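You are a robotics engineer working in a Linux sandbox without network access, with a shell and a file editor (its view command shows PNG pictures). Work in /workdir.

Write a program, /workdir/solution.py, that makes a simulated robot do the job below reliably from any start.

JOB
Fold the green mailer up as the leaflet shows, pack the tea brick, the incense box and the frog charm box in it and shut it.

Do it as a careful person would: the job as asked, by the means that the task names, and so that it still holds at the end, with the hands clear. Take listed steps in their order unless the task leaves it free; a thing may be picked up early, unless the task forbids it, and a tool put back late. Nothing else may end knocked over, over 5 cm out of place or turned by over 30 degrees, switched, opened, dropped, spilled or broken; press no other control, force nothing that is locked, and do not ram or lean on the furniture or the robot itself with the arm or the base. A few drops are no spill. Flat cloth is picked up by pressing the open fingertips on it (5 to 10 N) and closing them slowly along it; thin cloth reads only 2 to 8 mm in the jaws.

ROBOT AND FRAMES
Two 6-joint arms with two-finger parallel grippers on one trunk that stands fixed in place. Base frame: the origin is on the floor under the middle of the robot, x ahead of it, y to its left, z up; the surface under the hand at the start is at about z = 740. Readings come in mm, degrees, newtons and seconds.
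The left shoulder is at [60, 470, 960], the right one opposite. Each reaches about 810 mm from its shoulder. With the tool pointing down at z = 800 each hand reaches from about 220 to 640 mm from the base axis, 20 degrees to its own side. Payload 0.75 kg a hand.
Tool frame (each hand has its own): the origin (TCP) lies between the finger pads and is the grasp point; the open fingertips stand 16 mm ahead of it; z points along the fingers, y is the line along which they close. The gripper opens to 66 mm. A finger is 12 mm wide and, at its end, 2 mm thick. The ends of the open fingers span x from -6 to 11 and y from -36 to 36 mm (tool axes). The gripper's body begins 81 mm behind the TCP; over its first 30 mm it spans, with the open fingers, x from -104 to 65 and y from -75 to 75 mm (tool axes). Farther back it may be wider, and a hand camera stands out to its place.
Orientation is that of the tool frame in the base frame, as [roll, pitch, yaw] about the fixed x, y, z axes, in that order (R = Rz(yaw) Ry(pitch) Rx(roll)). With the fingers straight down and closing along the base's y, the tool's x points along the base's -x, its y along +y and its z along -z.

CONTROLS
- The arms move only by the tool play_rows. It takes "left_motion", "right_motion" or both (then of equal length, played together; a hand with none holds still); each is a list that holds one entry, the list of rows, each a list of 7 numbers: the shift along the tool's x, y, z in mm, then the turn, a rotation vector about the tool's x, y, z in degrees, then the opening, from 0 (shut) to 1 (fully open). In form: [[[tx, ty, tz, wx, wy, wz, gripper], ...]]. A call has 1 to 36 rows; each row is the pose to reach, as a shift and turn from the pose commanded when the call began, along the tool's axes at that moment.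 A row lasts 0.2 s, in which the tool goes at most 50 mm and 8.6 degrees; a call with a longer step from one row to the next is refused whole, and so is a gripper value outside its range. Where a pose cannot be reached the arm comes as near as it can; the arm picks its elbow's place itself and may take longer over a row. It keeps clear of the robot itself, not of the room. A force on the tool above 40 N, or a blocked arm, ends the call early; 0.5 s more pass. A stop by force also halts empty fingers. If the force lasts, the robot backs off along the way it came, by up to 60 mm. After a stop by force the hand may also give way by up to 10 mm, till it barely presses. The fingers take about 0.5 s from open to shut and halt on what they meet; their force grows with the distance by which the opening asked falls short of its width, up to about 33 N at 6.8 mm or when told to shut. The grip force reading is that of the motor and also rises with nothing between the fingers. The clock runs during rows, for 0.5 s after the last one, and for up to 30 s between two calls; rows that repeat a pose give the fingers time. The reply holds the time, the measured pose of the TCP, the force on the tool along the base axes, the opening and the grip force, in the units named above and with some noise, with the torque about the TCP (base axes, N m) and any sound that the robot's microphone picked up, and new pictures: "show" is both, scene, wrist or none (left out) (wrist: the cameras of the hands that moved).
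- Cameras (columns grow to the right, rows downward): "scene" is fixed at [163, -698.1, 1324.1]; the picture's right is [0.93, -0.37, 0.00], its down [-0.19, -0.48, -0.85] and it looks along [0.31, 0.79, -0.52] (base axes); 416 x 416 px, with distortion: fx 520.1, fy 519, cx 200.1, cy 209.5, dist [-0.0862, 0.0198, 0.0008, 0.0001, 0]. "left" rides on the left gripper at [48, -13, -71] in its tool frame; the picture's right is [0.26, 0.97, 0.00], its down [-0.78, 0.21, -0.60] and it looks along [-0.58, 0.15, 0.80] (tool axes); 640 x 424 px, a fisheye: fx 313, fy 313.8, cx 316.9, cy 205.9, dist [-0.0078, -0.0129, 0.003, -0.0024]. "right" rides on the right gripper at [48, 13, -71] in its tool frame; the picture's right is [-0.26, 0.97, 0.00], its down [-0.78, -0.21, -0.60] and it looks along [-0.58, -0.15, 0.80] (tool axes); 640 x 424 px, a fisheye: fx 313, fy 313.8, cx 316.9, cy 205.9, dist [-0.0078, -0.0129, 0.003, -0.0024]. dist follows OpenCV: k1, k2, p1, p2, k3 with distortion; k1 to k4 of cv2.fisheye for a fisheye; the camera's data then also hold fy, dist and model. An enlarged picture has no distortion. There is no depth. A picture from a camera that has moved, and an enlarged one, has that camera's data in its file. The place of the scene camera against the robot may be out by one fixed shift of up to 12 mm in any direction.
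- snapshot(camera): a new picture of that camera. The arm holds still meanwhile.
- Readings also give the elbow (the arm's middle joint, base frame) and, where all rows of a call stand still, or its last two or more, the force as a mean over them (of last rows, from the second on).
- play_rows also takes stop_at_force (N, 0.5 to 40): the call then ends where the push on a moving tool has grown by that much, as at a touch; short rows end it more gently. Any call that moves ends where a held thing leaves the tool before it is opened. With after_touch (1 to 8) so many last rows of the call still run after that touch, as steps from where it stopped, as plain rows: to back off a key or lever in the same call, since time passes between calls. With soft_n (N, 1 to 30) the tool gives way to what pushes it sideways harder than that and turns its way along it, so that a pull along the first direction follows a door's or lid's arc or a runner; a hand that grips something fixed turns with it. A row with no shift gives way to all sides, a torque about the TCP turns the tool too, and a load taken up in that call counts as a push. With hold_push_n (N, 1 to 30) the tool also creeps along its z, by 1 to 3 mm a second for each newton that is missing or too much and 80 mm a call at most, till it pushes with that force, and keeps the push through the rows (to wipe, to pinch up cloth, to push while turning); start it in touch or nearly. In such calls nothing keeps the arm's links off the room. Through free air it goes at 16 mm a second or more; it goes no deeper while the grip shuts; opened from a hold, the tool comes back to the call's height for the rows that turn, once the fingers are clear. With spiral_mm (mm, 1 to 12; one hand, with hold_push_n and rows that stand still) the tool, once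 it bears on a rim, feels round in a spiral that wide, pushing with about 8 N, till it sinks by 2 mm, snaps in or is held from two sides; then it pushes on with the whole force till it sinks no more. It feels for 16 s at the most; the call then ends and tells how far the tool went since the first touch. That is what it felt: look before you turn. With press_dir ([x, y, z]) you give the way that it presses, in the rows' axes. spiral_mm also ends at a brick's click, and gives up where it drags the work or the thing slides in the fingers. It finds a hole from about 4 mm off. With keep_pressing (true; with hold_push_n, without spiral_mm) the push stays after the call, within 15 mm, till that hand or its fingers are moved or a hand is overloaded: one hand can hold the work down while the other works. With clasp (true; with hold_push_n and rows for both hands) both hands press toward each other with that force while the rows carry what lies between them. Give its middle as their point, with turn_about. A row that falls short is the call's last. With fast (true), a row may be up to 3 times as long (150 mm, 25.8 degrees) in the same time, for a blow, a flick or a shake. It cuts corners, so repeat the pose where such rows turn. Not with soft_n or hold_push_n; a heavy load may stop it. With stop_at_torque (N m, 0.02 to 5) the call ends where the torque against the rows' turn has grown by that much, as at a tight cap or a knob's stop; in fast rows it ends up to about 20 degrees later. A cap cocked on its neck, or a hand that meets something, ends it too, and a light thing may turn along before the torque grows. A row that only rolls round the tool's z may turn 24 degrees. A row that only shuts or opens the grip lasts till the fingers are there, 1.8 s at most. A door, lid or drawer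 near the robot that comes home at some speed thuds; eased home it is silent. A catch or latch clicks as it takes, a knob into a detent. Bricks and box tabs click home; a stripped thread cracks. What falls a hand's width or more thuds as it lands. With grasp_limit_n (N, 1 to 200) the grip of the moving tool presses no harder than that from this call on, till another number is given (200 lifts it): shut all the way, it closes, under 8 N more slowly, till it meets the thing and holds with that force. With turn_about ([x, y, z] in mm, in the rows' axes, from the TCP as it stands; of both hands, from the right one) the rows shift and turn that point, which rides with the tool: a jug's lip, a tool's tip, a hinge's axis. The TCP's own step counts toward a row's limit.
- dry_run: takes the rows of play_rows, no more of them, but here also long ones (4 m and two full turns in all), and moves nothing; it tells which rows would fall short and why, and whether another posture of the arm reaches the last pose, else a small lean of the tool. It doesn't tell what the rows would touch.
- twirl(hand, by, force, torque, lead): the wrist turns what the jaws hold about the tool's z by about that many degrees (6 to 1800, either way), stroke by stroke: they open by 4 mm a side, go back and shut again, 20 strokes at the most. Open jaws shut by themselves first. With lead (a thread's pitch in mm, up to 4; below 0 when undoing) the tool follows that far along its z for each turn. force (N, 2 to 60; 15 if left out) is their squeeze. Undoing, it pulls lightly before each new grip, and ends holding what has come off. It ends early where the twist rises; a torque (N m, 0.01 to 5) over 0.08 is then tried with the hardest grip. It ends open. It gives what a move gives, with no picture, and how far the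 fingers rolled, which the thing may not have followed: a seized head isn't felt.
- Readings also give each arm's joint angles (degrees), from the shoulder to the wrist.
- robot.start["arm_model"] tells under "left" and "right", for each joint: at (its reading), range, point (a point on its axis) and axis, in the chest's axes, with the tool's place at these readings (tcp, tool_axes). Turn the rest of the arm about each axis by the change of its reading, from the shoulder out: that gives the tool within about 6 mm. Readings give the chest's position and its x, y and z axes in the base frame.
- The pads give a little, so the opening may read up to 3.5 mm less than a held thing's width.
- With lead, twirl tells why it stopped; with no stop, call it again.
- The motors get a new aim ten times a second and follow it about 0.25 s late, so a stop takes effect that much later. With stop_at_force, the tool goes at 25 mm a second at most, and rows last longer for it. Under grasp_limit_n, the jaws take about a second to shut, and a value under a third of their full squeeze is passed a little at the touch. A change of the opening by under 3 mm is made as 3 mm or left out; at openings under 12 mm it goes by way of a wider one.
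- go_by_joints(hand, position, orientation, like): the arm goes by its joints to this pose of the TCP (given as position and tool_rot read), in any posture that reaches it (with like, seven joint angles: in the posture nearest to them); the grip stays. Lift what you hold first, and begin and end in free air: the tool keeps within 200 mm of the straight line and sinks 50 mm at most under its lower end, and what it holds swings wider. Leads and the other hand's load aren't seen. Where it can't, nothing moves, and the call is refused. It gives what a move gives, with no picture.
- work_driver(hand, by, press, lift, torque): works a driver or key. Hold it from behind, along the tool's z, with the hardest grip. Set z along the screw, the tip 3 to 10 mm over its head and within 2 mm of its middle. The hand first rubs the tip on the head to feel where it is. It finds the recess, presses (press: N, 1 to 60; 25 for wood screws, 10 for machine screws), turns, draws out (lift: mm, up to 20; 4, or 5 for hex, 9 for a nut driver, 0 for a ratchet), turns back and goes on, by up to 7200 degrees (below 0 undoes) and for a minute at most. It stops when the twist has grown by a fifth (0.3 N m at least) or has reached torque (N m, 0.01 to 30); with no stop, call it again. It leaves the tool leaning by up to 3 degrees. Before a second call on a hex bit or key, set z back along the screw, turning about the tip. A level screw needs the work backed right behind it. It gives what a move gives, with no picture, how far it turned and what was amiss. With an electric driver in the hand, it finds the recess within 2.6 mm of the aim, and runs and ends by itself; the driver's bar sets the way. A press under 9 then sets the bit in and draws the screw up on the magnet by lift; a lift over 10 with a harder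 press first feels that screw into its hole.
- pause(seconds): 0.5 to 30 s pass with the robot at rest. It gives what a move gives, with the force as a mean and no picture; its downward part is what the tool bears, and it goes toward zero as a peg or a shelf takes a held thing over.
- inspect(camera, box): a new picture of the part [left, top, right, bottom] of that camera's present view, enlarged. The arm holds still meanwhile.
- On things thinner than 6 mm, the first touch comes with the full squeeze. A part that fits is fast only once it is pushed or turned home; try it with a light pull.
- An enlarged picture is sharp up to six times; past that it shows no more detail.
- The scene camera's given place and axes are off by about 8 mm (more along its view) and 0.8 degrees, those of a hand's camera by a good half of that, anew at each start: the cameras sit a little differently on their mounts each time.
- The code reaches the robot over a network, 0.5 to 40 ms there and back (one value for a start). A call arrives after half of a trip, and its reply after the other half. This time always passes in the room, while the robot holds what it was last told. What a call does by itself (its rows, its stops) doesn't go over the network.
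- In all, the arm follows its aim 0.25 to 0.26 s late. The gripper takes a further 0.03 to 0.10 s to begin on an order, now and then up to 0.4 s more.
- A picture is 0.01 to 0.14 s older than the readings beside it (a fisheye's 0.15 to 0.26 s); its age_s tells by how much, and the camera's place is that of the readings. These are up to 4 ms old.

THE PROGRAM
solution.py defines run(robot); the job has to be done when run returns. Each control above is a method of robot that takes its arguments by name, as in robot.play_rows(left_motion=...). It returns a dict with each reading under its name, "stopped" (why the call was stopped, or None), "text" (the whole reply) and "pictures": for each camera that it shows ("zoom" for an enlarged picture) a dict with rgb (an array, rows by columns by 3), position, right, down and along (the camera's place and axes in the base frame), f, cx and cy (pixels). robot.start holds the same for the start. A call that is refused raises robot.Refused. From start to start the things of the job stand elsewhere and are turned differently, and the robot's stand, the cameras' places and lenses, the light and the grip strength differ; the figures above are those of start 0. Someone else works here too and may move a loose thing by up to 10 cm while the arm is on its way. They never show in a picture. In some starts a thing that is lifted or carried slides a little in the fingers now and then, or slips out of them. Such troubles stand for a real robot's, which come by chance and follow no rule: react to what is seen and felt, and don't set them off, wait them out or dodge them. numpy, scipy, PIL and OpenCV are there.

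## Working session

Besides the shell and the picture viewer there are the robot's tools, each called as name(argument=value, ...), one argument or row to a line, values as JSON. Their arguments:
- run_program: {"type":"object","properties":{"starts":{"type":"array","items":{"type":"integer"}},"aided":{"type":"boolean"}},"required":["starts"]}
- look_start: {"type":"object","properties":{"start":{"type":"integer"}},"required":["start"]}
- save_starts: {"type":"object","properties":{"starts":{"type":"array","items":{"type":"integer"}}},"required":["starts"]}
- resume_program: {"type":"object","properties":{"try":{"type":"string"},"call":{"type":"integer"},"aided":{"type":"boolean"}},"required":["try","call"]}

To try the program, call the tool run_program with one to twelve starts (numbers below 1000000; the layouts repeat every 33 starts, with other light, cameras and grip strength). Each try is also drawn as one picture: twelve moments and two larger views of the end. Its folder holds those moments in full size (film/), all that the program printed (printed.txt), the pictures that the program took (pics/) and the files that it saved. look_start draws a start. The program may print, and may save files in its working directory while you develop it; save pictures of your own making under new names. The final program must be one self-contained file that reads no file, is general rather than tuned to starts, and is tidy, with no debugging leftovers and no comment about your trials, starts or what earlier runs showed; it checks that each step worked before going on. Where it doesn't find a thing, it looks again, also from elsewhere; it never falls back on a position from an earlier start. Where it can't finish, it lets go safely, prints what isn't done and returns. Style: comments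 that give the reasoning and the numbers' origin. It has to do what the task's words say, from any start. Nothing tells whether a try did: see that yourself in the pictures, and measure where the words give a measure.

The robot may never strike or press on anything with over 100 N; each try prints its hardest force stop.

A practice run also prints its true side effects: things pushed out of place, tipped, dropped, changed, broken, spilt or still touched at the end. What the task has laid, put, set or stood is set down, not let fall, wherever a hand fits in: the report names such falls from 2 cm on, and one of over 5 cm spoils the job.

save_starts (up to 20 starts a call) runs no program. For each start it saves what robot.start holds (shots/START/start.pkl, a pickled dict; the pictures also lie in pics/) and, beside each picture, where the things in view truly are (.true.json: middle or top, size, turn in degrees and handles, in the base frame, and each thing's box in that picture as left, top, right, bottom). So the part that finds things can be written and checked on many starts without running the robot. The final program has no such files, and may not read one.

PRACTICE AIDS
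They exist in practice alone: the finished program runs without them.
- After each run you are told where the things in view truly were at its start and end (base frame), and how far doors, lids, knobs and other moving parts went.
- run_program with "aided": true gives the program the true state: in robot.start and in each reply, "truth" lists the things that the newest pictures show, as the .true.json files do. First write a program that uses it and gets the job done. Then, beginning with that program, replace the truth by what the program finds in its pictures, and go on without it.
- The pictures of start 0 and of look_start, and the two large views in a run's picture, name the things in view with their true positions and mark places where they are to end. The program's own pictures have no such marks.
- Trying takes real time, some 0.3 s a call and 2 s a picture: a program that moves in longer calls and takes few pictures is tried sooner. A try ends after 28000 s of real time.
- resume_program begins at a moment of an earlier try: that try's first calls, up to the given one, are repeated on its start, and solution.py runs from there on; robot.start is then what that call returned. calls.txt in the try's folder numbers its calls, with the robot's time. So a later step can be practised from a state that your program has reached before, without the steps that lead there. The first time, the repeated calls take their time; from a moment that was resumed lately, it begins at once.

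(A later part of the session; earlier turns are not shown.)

View /workdir/tmp/s.png

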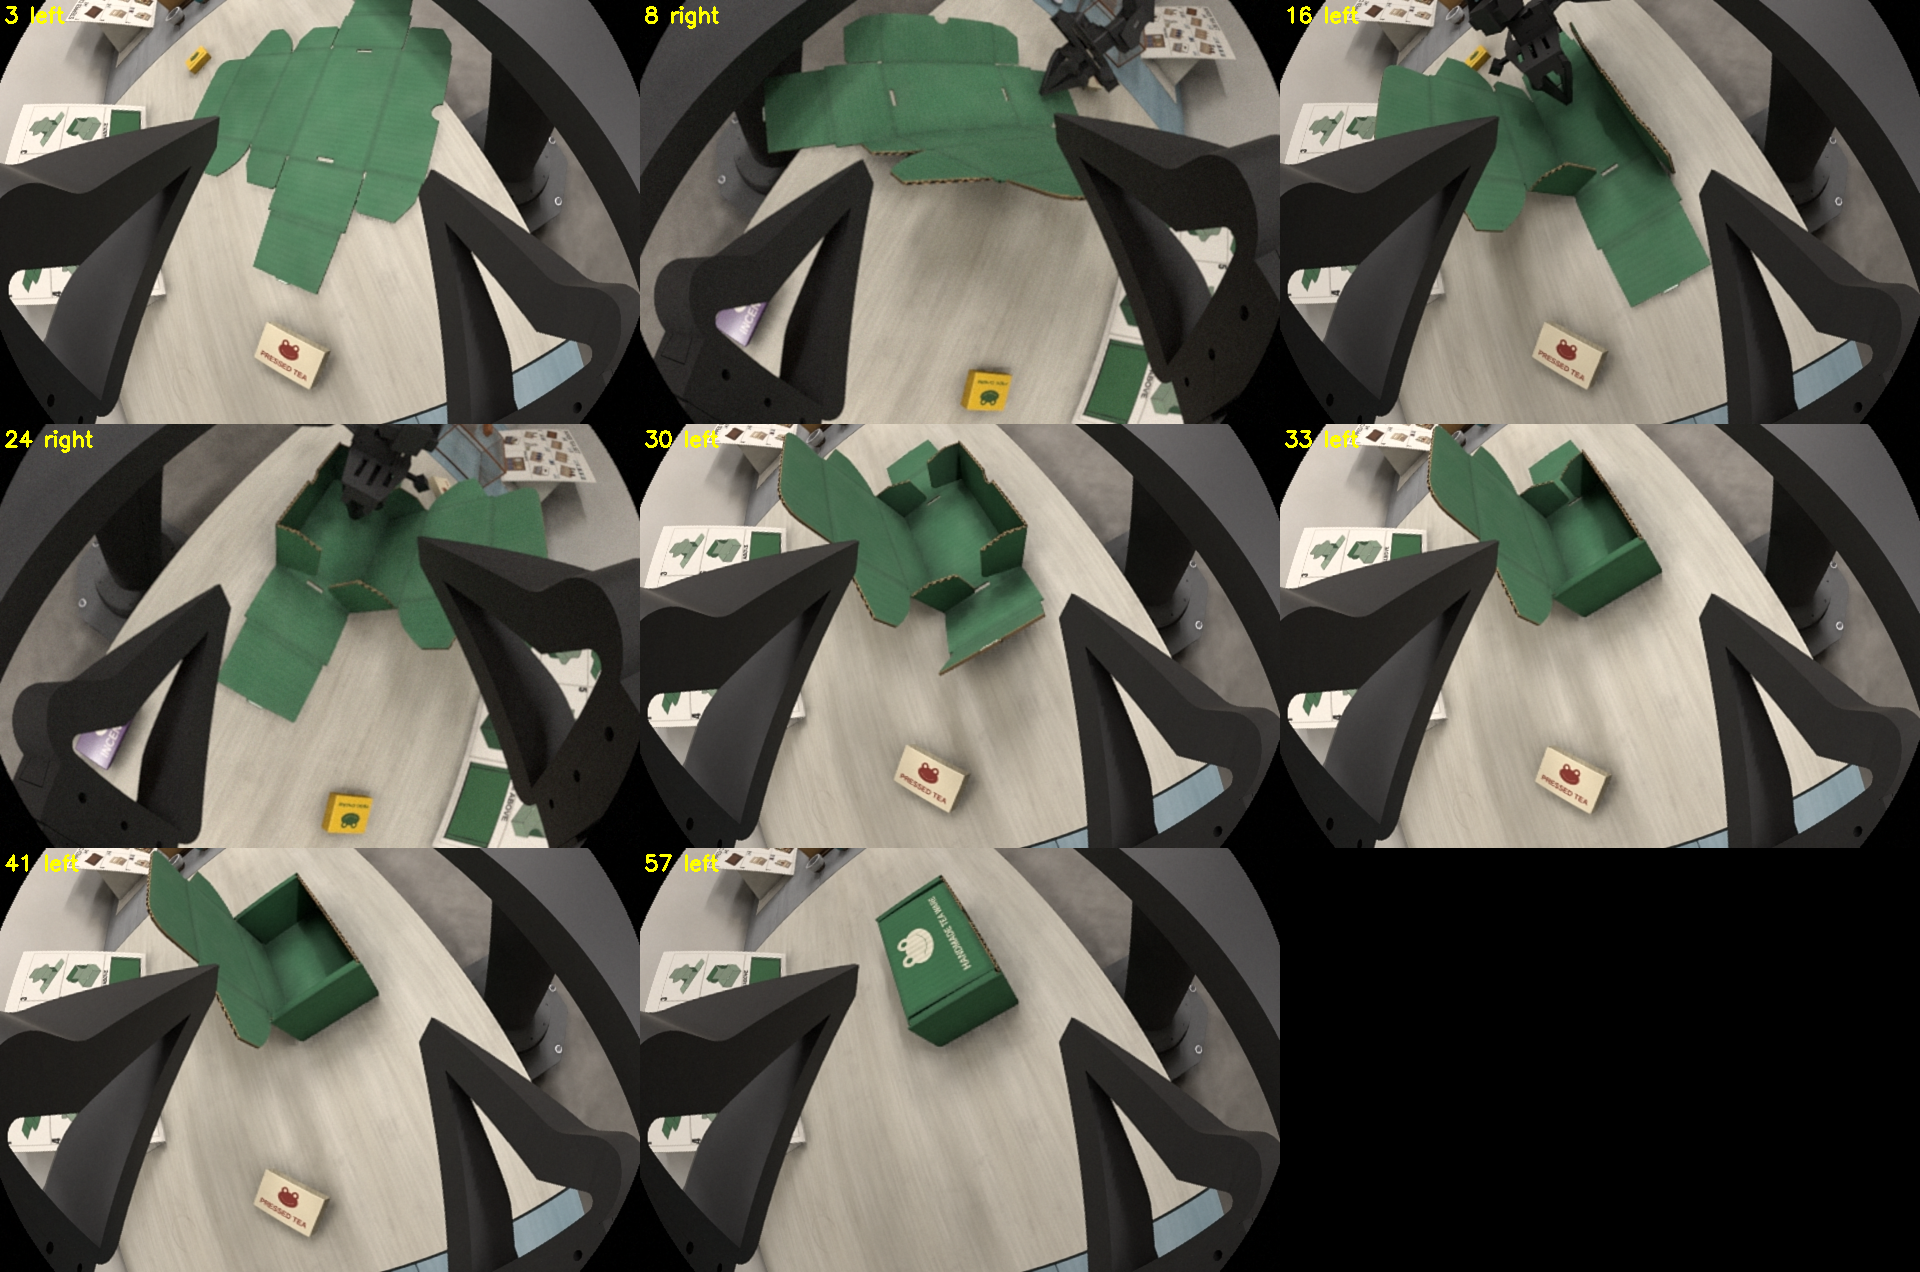

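```bash
cd /workdir; sed -i 's/    for name,(A,o) in m.placements().items():/    for name,(A,o) in list(m.placements().items())[1:]:/' dev/ds.py; sed -i 's/sheet(ims,3,640)/sheet(ims,3,560)/' /tmp/v.py; python3 /tmp/v.py
```

```text
[64.5 96.1 68.9] [189.3 179.6 162.6] [ 0.5  0.4 -1. ]
[57.1 89.2 67.1] [182.4 182.4 173.8] [ 0.6  0.4 -1. ]
[ 92.4 147.5 118.2] [234.9 237.2 232.2] [ 0.5  0.5 -1. ]
```

View /workdir/tmp/s.png

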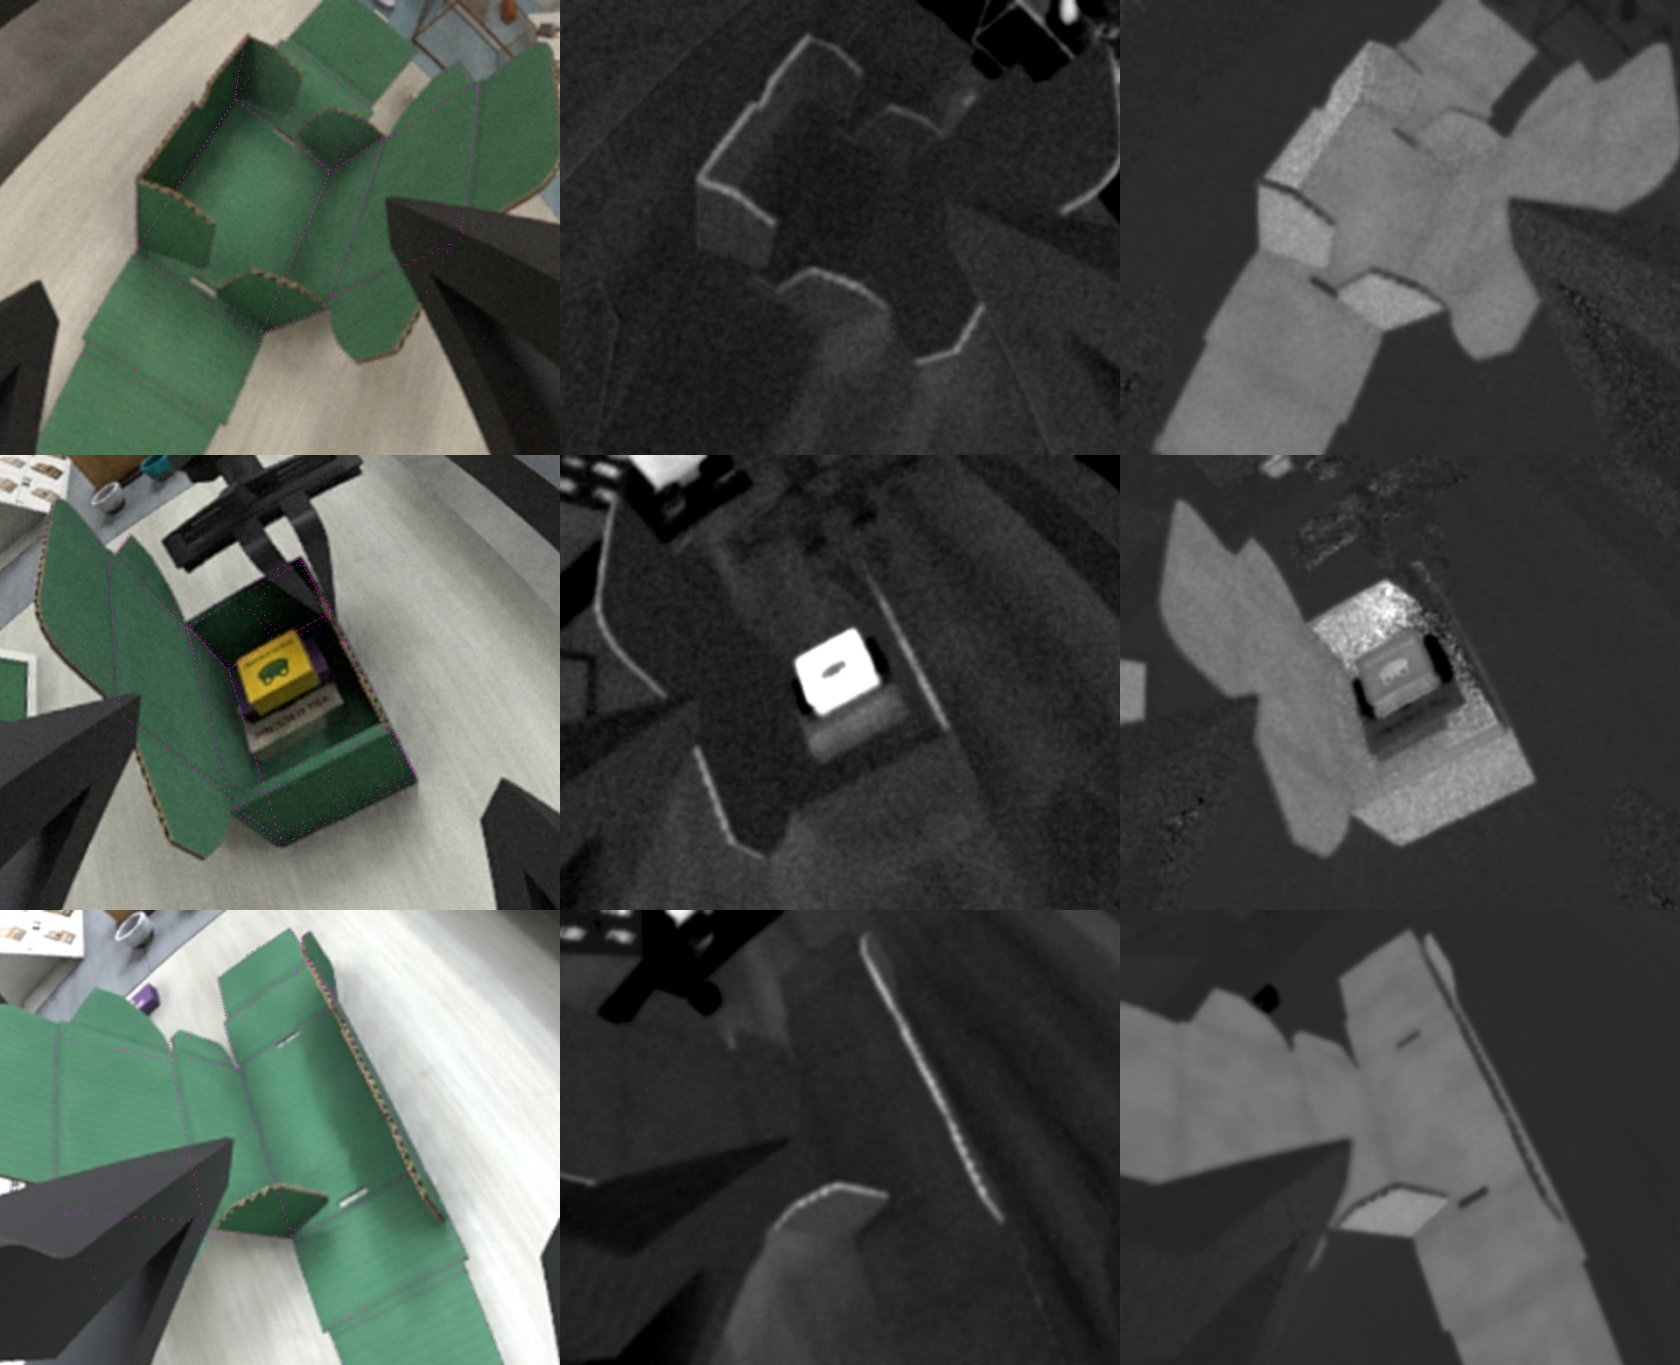

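```bash
cd /workdir/src; cp d_see.py ../dev/d_see_old.py; python3 - <<'E'
s=open('d_see.py').read()
a=s.index("def developed("); b=s.index("def sample(")
s=s[:a]+'''def developed(picture):
    """The picture with more layers. The card's faces are green, and its cut edges are thin brown lines: `brown` is
    blind to grey and to that green. Brightness counts against the pale table, which fills much of any picture."""
    rgb = cv2.GaussianBlur(picture['rgb'].astype(np.float32), (0, 0), .7) + 6
    rgb /= np.percentile(rgb.mean(2), 85)
    green, bright, brown = 2 * rgb[..., 1] / (rgb[..., 0] + rgb[..., 2]) - 1, rgb.mean(2), rgb @ np.float32((.55, .45, -1))
    line = cv2.GaussianBlur(brown, (0, 0), .9) - cv2.GaussianBlur(brown, (0, 0), 3)
    line[cv2.dilate(cv2.morphologyEx(np.uint8(np.abs(brown) > .15), cv2.MORPH_OPEN, np.ones((6, 6))), np.ones((9, 9))) > 0] = 0
    # Votes for and against card being there; the dark hands and floor tell nothing.
    is_card = ((green > .25) & (bright > .12) & (brown < .15)) | (line > .02)
    votes = np.float32(np.where(is_card, 1, np.where(bright > .6, -1, 0)))
    return dict(picture, colour=rgb, green=green, bright=bright, line=line, votes=cv2.resize(votes, None, fx=.5, fy=.5, interpolation=cv2.INTER_AREA),
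                line_votes=np.clip(cv2.dilate(line, np.ones((5, 5)))[2::4, 2::4] / .015 - 1, -.3, 1))


'''+s[b:]
s=s.replace('''        green, bright = sample(picture['green'], pixels), sample(picture['bright'], pixels)
        votes += np.where(green > .25, 1, np.where(bright > 90, -1, 0))  # the dark arms tell nothing
''','''        votes += sample(picture['votes'], pixels / 2, 0)
''')
a=s.index("def edge_samples("); b=s.index("def robust_fit(")
s=s[:a]+'''def edge_samples(spacing=4):
    """Points along all the panels' edges on the flat blank: the panel's number, the point, the edge's direction."""
    found = []
    for number, (_, _, _, outline) in enumerate(PANELS.values()):
        for a, b in zip(outline, np.roll(outline, -1, 0)):
            length = norm(b - a)
            found += [(number, a + s * (b - a) / length, (b - a) / length)
                      for s in np.linspace(.5, length - .5, int(length / spacing) + 2)]
    return map(np.array, zip(*found))


def panel_map():
    """The flat blank drawn with two cells to the mm, each holding the number of its panel or -1."""
    cells = np.full((1200, 1200), -1, np.int16)
    for number, (_, _, _, outline) in enumerate(PANELS.values()):
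        cv2.fillPoly(cells, [np.int32(16 * (outline[:, 1::-1] + 300))], number, shift=3)
    return cells


def panel_at(points):
    cells = np.clip(2 * points[..., :2] + 600.5, 0, 1199).astype(int)
    return PANEL_MAP[cells[..., 0], cells[..., 1]]


PANEL_MAP = panel_map()
EDGE_PANELS, EDGE_POINTS, EDGE_WAYS = edge_samples()
EDGE_OUTWARD = np.cross(EDGE_WAYS, UP)
EDGE_IS_CUT = panel_at(EDGE_POINTS + EDGE_OUTWARD) < 0
EDGE_STARTS = np.flatnonzero(np.diff(EDGE_PANELS)) + 1


class Sight:
    """How a given mailer would look in a picture."""

    def __init__(self, picture, mailer):
        self.picture, placed = picture, mailer.placements()
        self.axes, self.shifts = (np.array([placed[name][k] for name in PANELS]) for k in (0, 1))

    def pixels(self, panels, flat):
        return project(self.picture, np.einsum('nij,nj->ni', self.axes[panels], flat) + self.shifts[panels])

    def drawn(self, outlines, scale):
        mask = np.zeros((np.array(self.picture['green'].shape) * scale).astype(int), np.float32)
        for outline in outlines:
            for corners in np.split(np.int32(((outline + .5) * scale - .5) * 8), EDGE_STARTS):
                cv2.fillPoly(mask, [corners], 1, shift=3)
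        return mask

    def cut_edges(self):
        """The samples of cut edges that face the camera and are not behind a panel."""
        eyes = np.einsum('pji,pj->pi', self.axes, self.picture['position'] - self.shifts)
        rays = eyes[EDGE_PANELS] - EDGE_POINTS
        facing = np.flatnonzero(EDGE_IS_CUT & ((rays * EDGE_OUTWARD).sum(1) > .4 * np.linalg.norm(rays, axis=1)))
        panels = EDGE_PANELS[facing]
        rays = -np.einsum('nij,nj->ni', self.axes[panels], rays[facing]) @ self.axes
        share = (CARD / 2 - eyes[:, 2:]) / (rays[..., 2] + 1e-9)
        hit = panel_at(eyes[:, None] + share[..., None] * rays) == np.arange(len(PANELS))[:, None]
        return facing[~(hit & (share > 0) & (share < .99)).any(0)]

    def agreement(self):
        """About the number of pixels that speak for this mailer, less those against it."""
        at = self.pixels(EDGE_PANELS, EDGE_POINTS)
        lines = np.zeros_like(self.picture['line_votes'])
        cells = np.int32(at[self.cut_edges()] / 4)
        cells = cells[((cells >= 0) & (cells < lines.shape[::-1])).all(1)]
        lines[cells[:, 1], cells[:, 0]] = 1
        return 4 * np.vdot(self.drawn([at], .5), self.picture['votes']) + 16 * np.vdot(lines, self.picture['line_votes'])

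    def matches(self, span):
        """Pairs points of the model's edges with the nearest edge in the picture, within `span` pixels across it.
        Gives panels, points on the flat blank, the pixels found and the edges' normals."""
        at = self.pixels(EDGE_PANELS, EDGE_POINTS)
        across = (self.pixels(EDGE_PANELS, EDGE_POINTS + EDGE_WAYS) - at)[:, ::-1] * (1, -1)
        across /= np.linalg.norm(across, axis=1)[:, None] + 1e-9
        faces = [EDGE_POINTS + side * CARD / 2 * UP for side in (1, -1)]
        outlines = [self.pixels(EDGE_PANELS, face) for face in faces]
        mask, walk, found = self.drawn([at, *outlines], 1), np.arange(-span - 3, span + 3.1, .5), []

        def add(chosen, flat, pixels, normals, strength_along):
            if len(chosen):
                strength = strength_along(pixels[chosen, None] + normals[chosen, None] * walk[:, None])
                a, b, c = strength[:, :-2], strength[:, 1:-1], strength[:, 2:]
                peaks = (b > a) & (b >= c) & (b > 1) & (b > .4 * strength.max(1)[:, None])
                where = walk[7:-7] + .25 * (a - c) / np.minimum(a + c - 2 * b, -1e-9)
                nearest = where[np.arange(len(chosen)), np.where(peaks, np.abs(where), 1e9).argmin(1)]
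                chosen, nearest = chosen[peaks.any(1)], nearest[peaks.any(1)]
                found.append((EDGE_PANELS[chosen], flat[chosen], pixels[chosen] + normals[chosen] * nearest[:, None], normals[chosen]))

        def step(line):
            """From card, green or brown, up to something paler that is not green."""
            green, bright, brown = (sample(self.picture[layer], line, 0) for layer in ('green', 'bright', 'line'))
            fits = ((green[:, :-12] > .25) | (brown[:, 3:-9] > .02)) & (green[:, 12:] < .15) & (bright[:, 12:] > .3)
            return fits * (bright[:, 8:-4] - bright[:, 4:-8]) / .06

        for (face, outline), way in itertools.product(zip(faces, outlines), (across, -across)):
            around = sample(mask, outline[:, None] + way[:, None] * vec(-2, 1.6, 4, 7)[:, None])
            add(np.flatnonzero((around[:, 0] > .5) & (np.abs(around[:, 1:]).max(1) < .25)), face, outline, way, step)
        add(self.cut_edges(), EDGE_POINTS, at, across, lambda line: sample(self.picture['line'], line, 0)[:, 6:-6] / .015)
        return [np.concatenate(parts) for parts in zip(*found)] or [np.zeros(0, int), np.zeros((0, 3)), *np.zeros((2, 0, 2))]

    def misses(self, matches):
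        panels, flat, found, normals = matches
        return ((self.pixels(panels, flat) - found) * normals).sum(1)


'''+s[b:]
s=s.replace("matches = match_skyline(shifted(picture, change), mailer, span)","matches = Sight(shifted(picture, change), mailer).matches(span)").replace("edge_misses(shifted(picture, c), mailer, matches)","Sight(shifted(picture, c), mailer).misses(matches)")
open('d_see.py','w').write(s)
s=open('../dev/ds.py').read()
a=s.index("def wire(")
s=s[:a]+'''def wire(pic,m,scale=1,color=(255,0,255),span=0):
    im=cv2.resize(pic['rgb'],None,fx=scale,fy=scale,interpolation=cv2.INTER_CUBIC); S=Sight(pic,m)
    for u,v in (S.pixels(EDGE_PANELS,EDGE_POINTS)+.5)*scale-.5: cv2.circle(im,(int(u),int(v)),0,color,-1)
    if span:
        M=S.matches(span)
        for (u,v),e in zip((M[2]+.5)*scale-.5,S.misses(M)): cv2.circle(im,(int(u),int(v)),1,(255,255,0) if abs(e)<1 else (255,0,0) if e>0 else (0,0,255),-1)
    return im
'''
open('../dev/ds.py','w').write(s)
E
cat > /tmp/v.py <<'E'
exec(open('/workdir/dev/ds.py').read())
ims=[]
for run,i,k in(('103_start17',30,1),('103_start29',55,0),('088_start12',20,0)):
    b,D=load(run)
    o=[o for o in D['looks'] if o['use'][0]=='mailer'][i]
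    a,q,p=restore(b,o)[k]; p=a.camera(p,q); m=Mailer(*o['after'])
    t=time.time(); [Sight(p,m).agreement() for _ in range(50)]; t1=time.time(); M=Sight(p,m).matches(5); print((t1-t)/50,time.time()-t1,len(M[0]),len(EDGE_POINTS),np.percentile(Sight(p,m).misses(M),(10,50,90)),p['line'].max())
    c=project(p,m.origin+(0,0,50))[0].astype(int); x0,y0=np.clip(c[0]-160,0,320),np.clip(c[1]-130,0,160)
    crop=lambda im,s=2:im[y0*s:(y0+260)*s,x0*s:(x0+320)*s]
    g=lambda a,s:cv2.resize(np.repeat(np.uint8(np.clip(a*100+128,0,255))[...,None],3,2),None,fx=s,fy=s,interpolation=0)
    ims+=[crop(wire(p,m,2,span=5)),crop(g(p['votes'],4)),crop(g(p['line_votes'],8))]
sheet(ims,3,560)
E
python3 /tmp/v.py
```

```text
0.0012300157546997071 0.00571441650390625 659 1533 [-1.7 -0.1  1.5] 0.07270583
0.0013085222244262696 0.0051038265228271484 447 1533 [-1.3  0.2  1.1] 0.070936404
0.0011849594116210937 0.005775928497314453 617 1533 [-1.5 -0.2  1.2] 0.084229395
```

View /workdir/tmp/s.png

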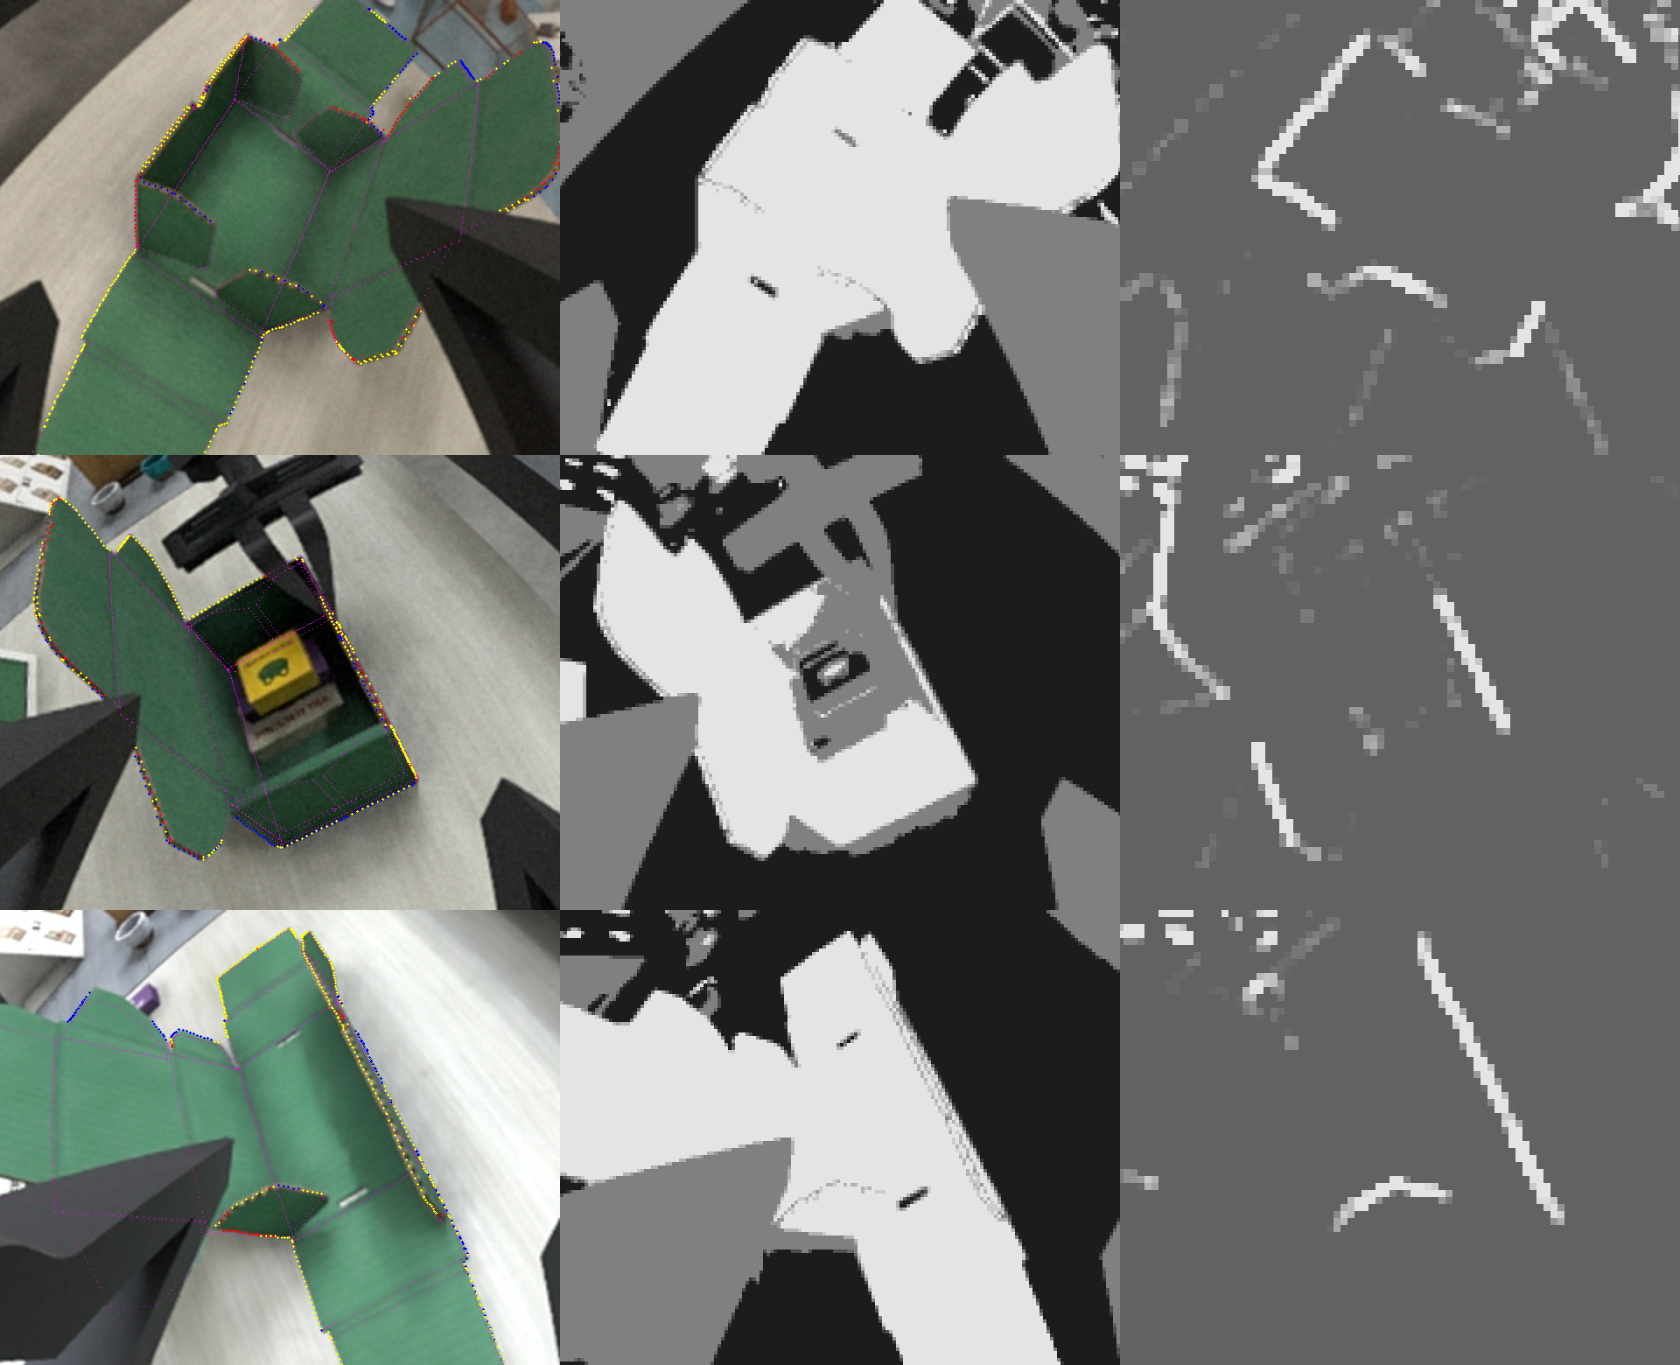

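```bash
cd /workdir/src; python3 - <<'E'
s=open('d_see.py').read()
a=s.index("    # Votes for and against"); b=s.index("def sample(")
s=s[:a]+'''    # Votes for and against card being there. The dark hands and floor tell nothing, nor does print on the card.
    is_card = ((green > .25) & (bright > .12) & (brown < .15)) | (line > .02)
    _, patches, sizes, _ = cv2.connectedComponentsWithStats(np.uint8((bright > .6) & ~is_card), connectivity=4)
    votes = np.float32(is_card) - ((patches > 0) & (sizes[patches, cv2.CC_STAT_AREA] > 2500))
    return dict(picture, colour=rgb, green=green, bright=bright, line=line, votes=cv2.resize(votes, None, fx=.5, fy=.5),
                line_votes=np.clip(cv2.dilate(line, np.ones((5, 5)))[2::4, 2::4] / .015 - 1, -.3, 1))


'''+s[b:]
s=s.replace('''    def matches(self, span):''','''    def misfit(self):
        """The number of pixels that are table well within the model, or card that goes on well beyond it."""
        mask, votes = self.drawn([self.pixels(EDGE_PANELS, EDGE_POINTS)], .5), self.picture['votes']
        _, patches = cv2.connectedComponents(cv2.morphologyEx(np.uint8(votes > .5), cv2.MORPH_OPEN, np.ones((3, 3))))
        card = np.isin(patches, patches[(mask > 0) & (patches > 0)])
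        return 4 * np.sum((cv2.erode(mask, np.ones((5, 5))) > 0) & (votes < -.5) | (cv2.dilate(mask, np.ones((5, 5))) == 0) & card)

    def matches(self, span):''')
s=s.rstrip()+'''


def search_mailer(pictures, mailer, creases, merit):
    """The mailer that looks most like the pictures, changing one thing at a time: its place, then each of the creases,
    alone or with the next one bent back by as much."""
    def tried(best, changes):
        options = [best[1].changed(change) for change in changes]
        return max([best, *((merit(option), option) for option in options)], key=lambda option: option[0])

    best = merit(mailer), mailer
    for _ in range(3):
        before = best[0]
        for step in (24, 12, 6, 3):
            was = None
            while was is not best:
                was, best = best, tried(best, ({key: best[1].value(key) + way * step * unit} for way in (1, -1)
                                               for key, unit in (('x', 1), ('y', 1), ('yaw', .4))))
        for name in creases:
            folds, angles = best[1].folds, np.arange(*fold_range(name), 5.)
            after = [other for other in creases if PANELS[other][0] in (name, ('top', name[1])) and np.all(PANELS[other][1] == PANELS[name][1])
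                     and other != name]
            best = tried(best, [{name: a} for a in angles] + [{name: a, other: np.clip(folds[other] + folds[name] - a, *fold_range(other))}
                                                              for a in angles for other in after])
        if best[0] < before + 100:
            break
    return best[1]


def fit_mailer(pictures, mailer, spreads):
    """Lays the mailer's edges on those in the pictures. Each crease is held to its angle by its spread, and each
    camera to its place by what the calibration leaves: some 0.7 mm and 0.15 degrees."""
    spreads = {'x': 10, 'y': 10, 'yaw': 4, **spreads}
    first = np.r_[[mailer.value(key) for key in spreads], np.zeros(6 * len(pictures))]
    weights = 3 / np.r_[list(spreads.values()), np.tile([.7] * 3 + [.15] * 3, len(pictures))]

    def sights(values):
        moved = mailer.changed(dict(zip(spreads, values)))
        return [Sight(shifted(picture, change), moved) for picture, change in zip(pictures, values[len(spreads):].reshape(-1, 6))]

    values = first
    for span in (9, 5, 3):
        matches = [sight.matches(span) for sight in sights(values)]
        for _ in range(2):
            def misses(v):
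                return np.concatenate([sight.misses(pairs) for sight, pairs in zip(sights(v), matches)])
            now = misses(values)
            slopes = np.array([(misses(values + step) - now) / .01 for step in .01 * np.eye(len(values))]).T
            trust = 1 / (1 + (now / (span / 3)) ** 2)
            values = values - np.linalg.solve(slopes.T * trust @ slopes + np.diag(weights ** 2),
                                              slopes.T @ (trust * now) + weights ** 2 * (values - first))
    return mailer.changed(dict(zip(spreads, values)))


def track_mailer(pictures, expected, before):
    """The mailer in the pictures, and its misfit with them. A step has left it as expected, or as it was before, or
    somewhere near; only if none of that fits are the creases searched that were not worked on."""
    worked = [name for name in CREASES if expected.folds[name] != before.folds[name]]

    def merit(mailer):
        off = {name: min(abs(mailer.folds[name] - known.folds[name]) + extra for known, extra in ((expected, 0), (before, 5))) for name in CREASES}
        return (sum(Sight(picture, mailer).agreement() for picture in pictures) - norm(mailer.origin - expected.origin)
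                - sum(min(angle, 30) if name in worked else min(8 * angle, 150) for name, angle in off.items()))

    starts = [expected, before] if worked else [expected]
    for creases in (worked, CREASES):
        mailer = max((search_mailer(pictures, start, creases, merit) for start in starts), key=merit)
        mailer = fit_mailer(pictures, mailer, {name: 12 if name in worked or mailer.folds[name] != expected.folds[name] else 3
                                               for name in CREASES})
        misfit, starts = max(Sight(picture, mailer).misfit() for picture in pictures), [mailer]
        if misfit < 60:
            break
    return mailer, misfit
'''
open('d_see.py','w').write(s)
s=open('c_card.py').read()
s=s.replace('''PANEL_POINTS = {name: fill(panel[3]) for name, panel in PANELS.items()}
''','''PANEL_POINTS = {name: fill(panel[3]) for name, panel in PANELS.items()}
CREASES = list(PANELS)[1:]  # each is named after the panel that it carries


def fold_range(name):
    """The angles that a crease can take."""
    return {'front': (0, 165), 'back': (0, 165), 'lid': (-30, 100), 'side': (0, 91), 'top': (0, 115), 'inner': (0, 125)}.get(
        name if isinstance(name, str) else name[0], (-35, 175))
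''')
open('c_card.py','w').write(s)
E
cat > ../dev/evm.py <<'E'
# evm.py run... : tracks the mailer through the logged looks; results in tmp/ev_<run>.pkl
exec(open('/workdir/dev/ds.py').read())
cv2.setNumThreads(1)
for run in sys.argv[1:]:
    b,D=load(run); est=None; last=None; res=[]
    for i,o in enumerate(o for o in D['looks'] if o['use'][0]=='mailer'):
        pics=[a.camera(p,q) for a,q,p in restore(b,o)]; prior=Mailer(*o['prior']); true=Mailer(*o['after'])
        if est is None: est=last=Mailer(prior.x,prior.y,prior.yaw) if 'slid' not in o['stage'] else prior
        # own estimate, changed where the program expected a change
        exp=est.changed({k:prior.value(k) for k in ['x','y','yaw',*CREASES] if prior.value(k)!=last.value(k)})
        t=time.time(); new,mis=track_mailer(pics,exp,est.changed({k:exp.value(k) for k in('x','y','yaw')}))
        fresh={k:o['T'][n]['now'] for n,k in TRUE.items() if n in o['T'] and o['T'][n]['n']>=o['n']-1}
        res.append(dict(i=i,n=o['n'],stage=o['stage'],side=o['side'],nv=len(pics),est=(new.x,new.y,new.yaw,new.folds),exp=(exp.x,exp.y,exp.yaw,exp.folds),true=o['after'],fresh=fresh,mis=mis,cpu=time.time()-t,tilt=o['T']['green mailer']['tilt']))
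        est,last=new,true
    pickle.dump(res,open(f'/workdir/tmp/ev_{run}.pkl','wb'))
E
cat > ../dev/evs.py <<'E'
# evs.py run... : summary of evm results
exec(open('/workdir/dev/ds.py').read())
P=[];F={};LIM=float(os.environ.get('LIM',6))
for run in sys.argv[1:]:
    res=pickle.load(open(f'/workdir/tmp/ev_{run}.pkl','rb')); d=np.array([np.subtract(r['est'][:3],r['true'][:3]) for r in res]); P.append(d)
    print(run,'pose mean',fm(d.mean(0),1),'sd',fm(d.std(0),1),'max',fm(np.abs(d).max(0),1),'cpu %.1f'%np.mean([r['cpu'] for r in res]),'misfit>60:',sum(r['mis']>60 for r in res),max(r['mis'] for r in res))
    for r,e in zip(res,d):
        f=r['est'][3]; err={k:f[k]-v for k,v in r['fresh'].items() if k[0] not in('top','inner')}
        for s in(1,-1):
            if ('inner',s) in r['fresh']: err['inner',s]=f['top',s]+f['inner',s]-r['true'][3]['top',s]-r['fresh']['inner',s]
        for k,v in err.items(): F.setdefault(k if isinstance(k,str) else k[0],[]).append(v)
        bad={k:v for k,v in err.items() if abs(v)>LIM}
        if (bad or np.abs(e).max()>LIM/2 or r['mis']>60*LIM/6) and 'Q' not in os.environ: print('  ',r['i'],r['n'],r['stage'][:18],r['side'],'v',r['nv'],'mis',r['mis'],'d',fm(e,1),*[f"{short(k)}={r['fresh'][k]:.0f}{v:+.0f}" for k,v in bad.items()],'tilt' if r['tilt']>1.5 else '')
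print(*[f'{k} {np.mean(v):.1f}±{np.std(v):.1f}/{np.abs(v).max():.0f}' for k,v in F.items()],sep=' | ')
E
cd ..; export OMP_NUM_THREADS=1 OPENBLAS_NUM_THREADS=1; (python3 dev/evm.py 103_start17 & sleep 1; python3 dev/evm.py 103_start29; wait); python3 dev/evs.py 103_start17 103_start29
```

```text
103_start17 pose mean 0.2 0.3 0.0 sd 0.5 0.8 0.2 max 1.5 3.7 0.6 cpu 0.8 misfit>60: 2 432
   10 176 raising the back w -1 v 1 mis 0 d -0.7 0.7 -0.1 BE+=-12+13 
   11 192 sliding the mailer 1 v 2 mis 432 d -0.0 0.4 -0.3 
   12 204 sliding the mailer 1 v 2 mis 260 d -0.3 -0.0 0.1 
   14 220 raising the front  -1 v 1 mis 0 d 0.1 -0.4 0.1 FE+=-10+13 FE-=-10+8 
   15 229 folding the ears i 1 v 1 mis 16 d 0.2 1.8 0.1 FE+=-10+10 FE-=-10+8 
   16 235 folding the ears i 1 v 1 mis 0 d 0.4 1.8 0.2 FE-=-10+8 
   17 242 folding the ears i 1 v 1 mis 0 d 0.3 1.6 -0.0 FE-=-10+8 
   32 397 raising the side w 1 v 1 mis 0 d 0.2 -3.7 0.1 I+=95-108 
   33 417 raising the side w 1 v 2 mis 4 d -0.7 -0.0 -0.2 FE+=89+91 S+=90-28 I+=85-90 
   34 423 raising the side w -1 v 1 mis 0 d 0.4 -0.2 -0.0 FE+=89+90 S+=90-29 I+=85-91 
   35 437 raising the side w -1 v 1 mis 0 d 1.2 0.5 -0.6 FE+=89+89 S+=90-28 I+=85-90 
   36 447 raising the side w -1 v 1 mis 0 d 1.5 0.9 -0.4 FE+=89+89 S+=90-28 I+=85-90 
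   37 458 raising the side w -1 v 1 mis 0 d 1.5 0.6 -0.3 FE+=89+90 S+=90-28 I+=85-90 
   38 467 raising the side w -1 v 2 mis 12 d -0.1 0.1 -0.1 FE+=89+91 S+=90-28 I+=85-90 
   39 471 raising the side w -1 v 1 mis 0 d 1.1 0.7 -0.0 FE+=89+90 S+=90-28 I+=85-91 
   40 494 raising the side w -1 v 1 mis 0 d 0.3 0.5 -0.0 FE+=89+91 S+=90-28 I+=85-91 I-=97+10 
   41 513 raising the side w -1 v 2 mis 8 d -0.1 -0.1 0.1 FE+=89+91 S+=90-26 I+=85-93 I-=86-46 
   42 536 packing the tea br 1 v 1 mis 4 d 0.6 0.9 0.1 FE+=89+92 S+=90-25 I+=85-93 
   43 553 making room -1 -1 v 1 mis 12 d 0.9 1.0 -0.5 FE+=89+90 S+=90-25 I+=85-93 
   44 573 making room 1 1 v 1 mis 0 d 0.1 -0.2 -0.2 I-=86-46 
   45 595 packing the incens 1 v 1 mis 0 d 0.1 0.4 0.0 FE+=89+91 S+=90-23 I-=86-46 
   46 609 making room 1 1 v 2 mis 0 d 0.1 0.3 0.2 FE+=89+90 S+=90-14 I+=86-93 
   47 617 making room 1 1 v 2 mis 0 d -0.2 0.1 0.2 FE+=89+90 I+=86-93 
   48 631 packing the frog c 1 v 1 mis 0 d -0.3 0.3 0.2 FE+=89+91 I-=86-47 
   49 645 packing the frog c 1 v 2 mis 0 d 0.1 0.2 -0.0 FE+=89+90 I+=86-93 
   50 649 folding the tuck f 1 v 1 mis 0 d 0.5 0.5 0.1 FE+=89+91 I+=86-93 I-=84-47 
   51 661 folding the tuck f 1 v 2 mis 0 d 0.2 0.4 0.0 FE+=89+90 I+=86-93 I-=84-47 
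   52 665 folding the wings  1 v 1 mis 0 d -0.0 0.2 0.1 FE+=89+91 I+=86-93 I-=84-47 
   53 676 folding the wings  1 v 2 mis 0 d -0.1 0.3 0.1 FE+=90+90 I+=86-93 I-=84-47 
   54 680 folding the wings  -1 v 1 mis 0 d 1.3 1.5 -0.4 FE+=89+90 W+=114-21 I+=86-93 I-=85-47 
   55 691 folding the wings  -1 v 2 mis 0 d 0.1 0.1 0.1 FE+=90+90 I+=86-89 I-=85-47 
   56 696 shutting the lid 1 1 v 1 mis 0 d 0.4 0.2 0.3 I-=85-47 
   57 716 shutting the lid 1 1 v 2 mis 0 d 0.3 0.5 0.2 FE+=89+91 I+=86-89 I-=85-48 
103_start29 pose mean -0.3 0.1 -0.1 sd 0.5 1.0 0.2 max 1.2 2.3 0.5 cpu 1.0 misfit>60: 3 916
   11 191 raising the back w -1 v 1 mis 0 d -1.1 -1.1 -0.3 BE+=-12+9 
   12 208 sliding the mailer 1 v 2 mis 724 d -0.7 0.6 0.0 
   13 220 sliding the mailer 1 v 2 mis 476 d -0.0 0.3 -0.2 
   15 237 raising the front  -1 v 1 mis 0 d -0.4 -1.0 -0.3 FE+=-11+9 
   19 286 folding the ears i 1 v 2 mis 4 d 0.1 -0.1 -0.2 FE+=1-8 
   36 452 raising the side w 1 v 1 mis 0 d -0.3 -1.7 -0.0 I+=99-114 
   37 470 raising the side w 1 v 2 mis 0 d -0.4 -0.3 -0.1 FE+=89+91 
   38 479 raising the side w -1 v 1 mis 12 d -0.5 -0.8 -0.1 FE+=89+90 I+=85-39 
   39 493 raising the side w -1 v 1 mis 0 d -0.6 -0.7 -0.1 FE+=89+90 I+=85-39 
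   40 501 raising the side w -1 v 1 mis 0 d -0.5 -0.6 -0.1 FE+=89+90 I+=85-39 
   41 511 raising the side w -1 v 1 mis 0 d -0.5 -0.7 -0.0 FE+=89+91 I+=85-39 
   42 519 raising the side w -1 v 2 mis 0 d -0.6 0.1 0.1 FE+=89+91 
   43 525 raising the side w -1 v 1 mis 0 d -0.7 0.0 0.0 FE+=90+90 I+=85-39 
   44 548 raising the side w -1 v 1 mis 0 d 0.1 -0.5 -0.1 FE+=89+89 I+=85-39 I-=97-145 
   45 569 raising the side w -1 v 2 mis 0 d -0.1 0.2 0.0 FE+=90+90 FE-=89+89 I-=89-65 
   46 594 packing the tea br 1 v 1 mis 0 d -0.3 -0.4 -0.1 FE+=90+89 FE-=89+90 I+=85-39 
   47 615 making room -1 -1 v 1 mis 0 d 0.1 -0.1 -0.1 FE+=89+89 I+=85-39 
   48 637 making room 1 1 v 1 mis 0 d 0.9 0.9 -0.1 FE-=90+89 I-=90-65 
   49 660 packing the incens 1 v 1 mis 0 d 0.4 1.3 -0.2 FE+=89+91 FE-=89+90 I-=90-65 
   50 674 making room 1 1 v 2 mis 0 d -0.3 0.1 -0.0 FE+=89+90 FE-=89+91 I+=85-39 I-=90-65 
   51 682 making room 1 1 v 2 mis 0 d -0.2 0.1 -0.0 FE+=89+90 FE-=89+90 I+=85-39 I-=90-65 
   52 695 packing the frog c 1 v 1 mis 0 d 0.2 1.2 0.1 FE+=89+91 FE-=89+91 I-=90-65 
   53 709 packing the frog c 1 v 2 mis 916 d -0.1 0.2 0.1 FE+=89+90 FE-=89+91 I+=85-38 I-=90-64 
   54 719 sliding the mailer 1 v 2 mis 0 d -0.3 0.4 -0.0 FE+=90+90 FE-=89+90 I+=85-38 I-=90-64 
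   55 723 sliding the mailer 1 v 1 mis 0 d 0.7 1.0 -0.1 FE+=90+90 FE-=89+90 I+=85-38 I-=84-64 
   56 735 sliding the mailer 1 v 2 mis 0 d -0.2 0.1 -0.0 FE+=89+90 FE-=89+91 I-=84-64 
   57 739 folding the wings  1 v 1 mis 0 d -0.1 0.8 0.0 FE+=89+91 FE-=89+91 I+=85-38 I-=85-64 
   58 750 folding the wings  1 v 2 mis 0 d -0.4 -0.1 -0.1 FE+=89+91 FE-=89+90 I-=85-64 
   59 756 folding the wings  -1 v 1 mis 0 d -0.7 -0.8 -0.5 FE+=89+90 W+=116-21 FE-=89+90 I+=85-38 I-=85-64 
   60 769 folding the wings  -1 v 2 mis 0 d -0.4 0.2 0.2 FE+=90+91 FE-=90+90 I-=85-64 
   61 784 sliding the mailer 1 v 2 mis 0 d -0.2 -0.1 -0.0 FE+=90+90 FE-=89+90 I-=85-64 
   62 789 sliding the mailer 1 v 1 mis 0 d 0.4 0.5 -0.0 FE-=90+89 I-=86-64 
   63 806 sliding the mailer 1 v 2 mis 0 d -0.4 0.1 -0.1 FE+=90+90 FE-=90+90 I+=85-38 I-=86-64 
back -0.1±0.5/2 | front ear 29.5±42.0/92 | side -1.9±7.0/29 | back ear 0.1±1.4/13 | wing -0.0±2.3/21 | inner -31.2±36.2/145 | lid 0.1±0.5/2 | front 0.3±1.0/5 | tuck -0.3±0.7/3
```

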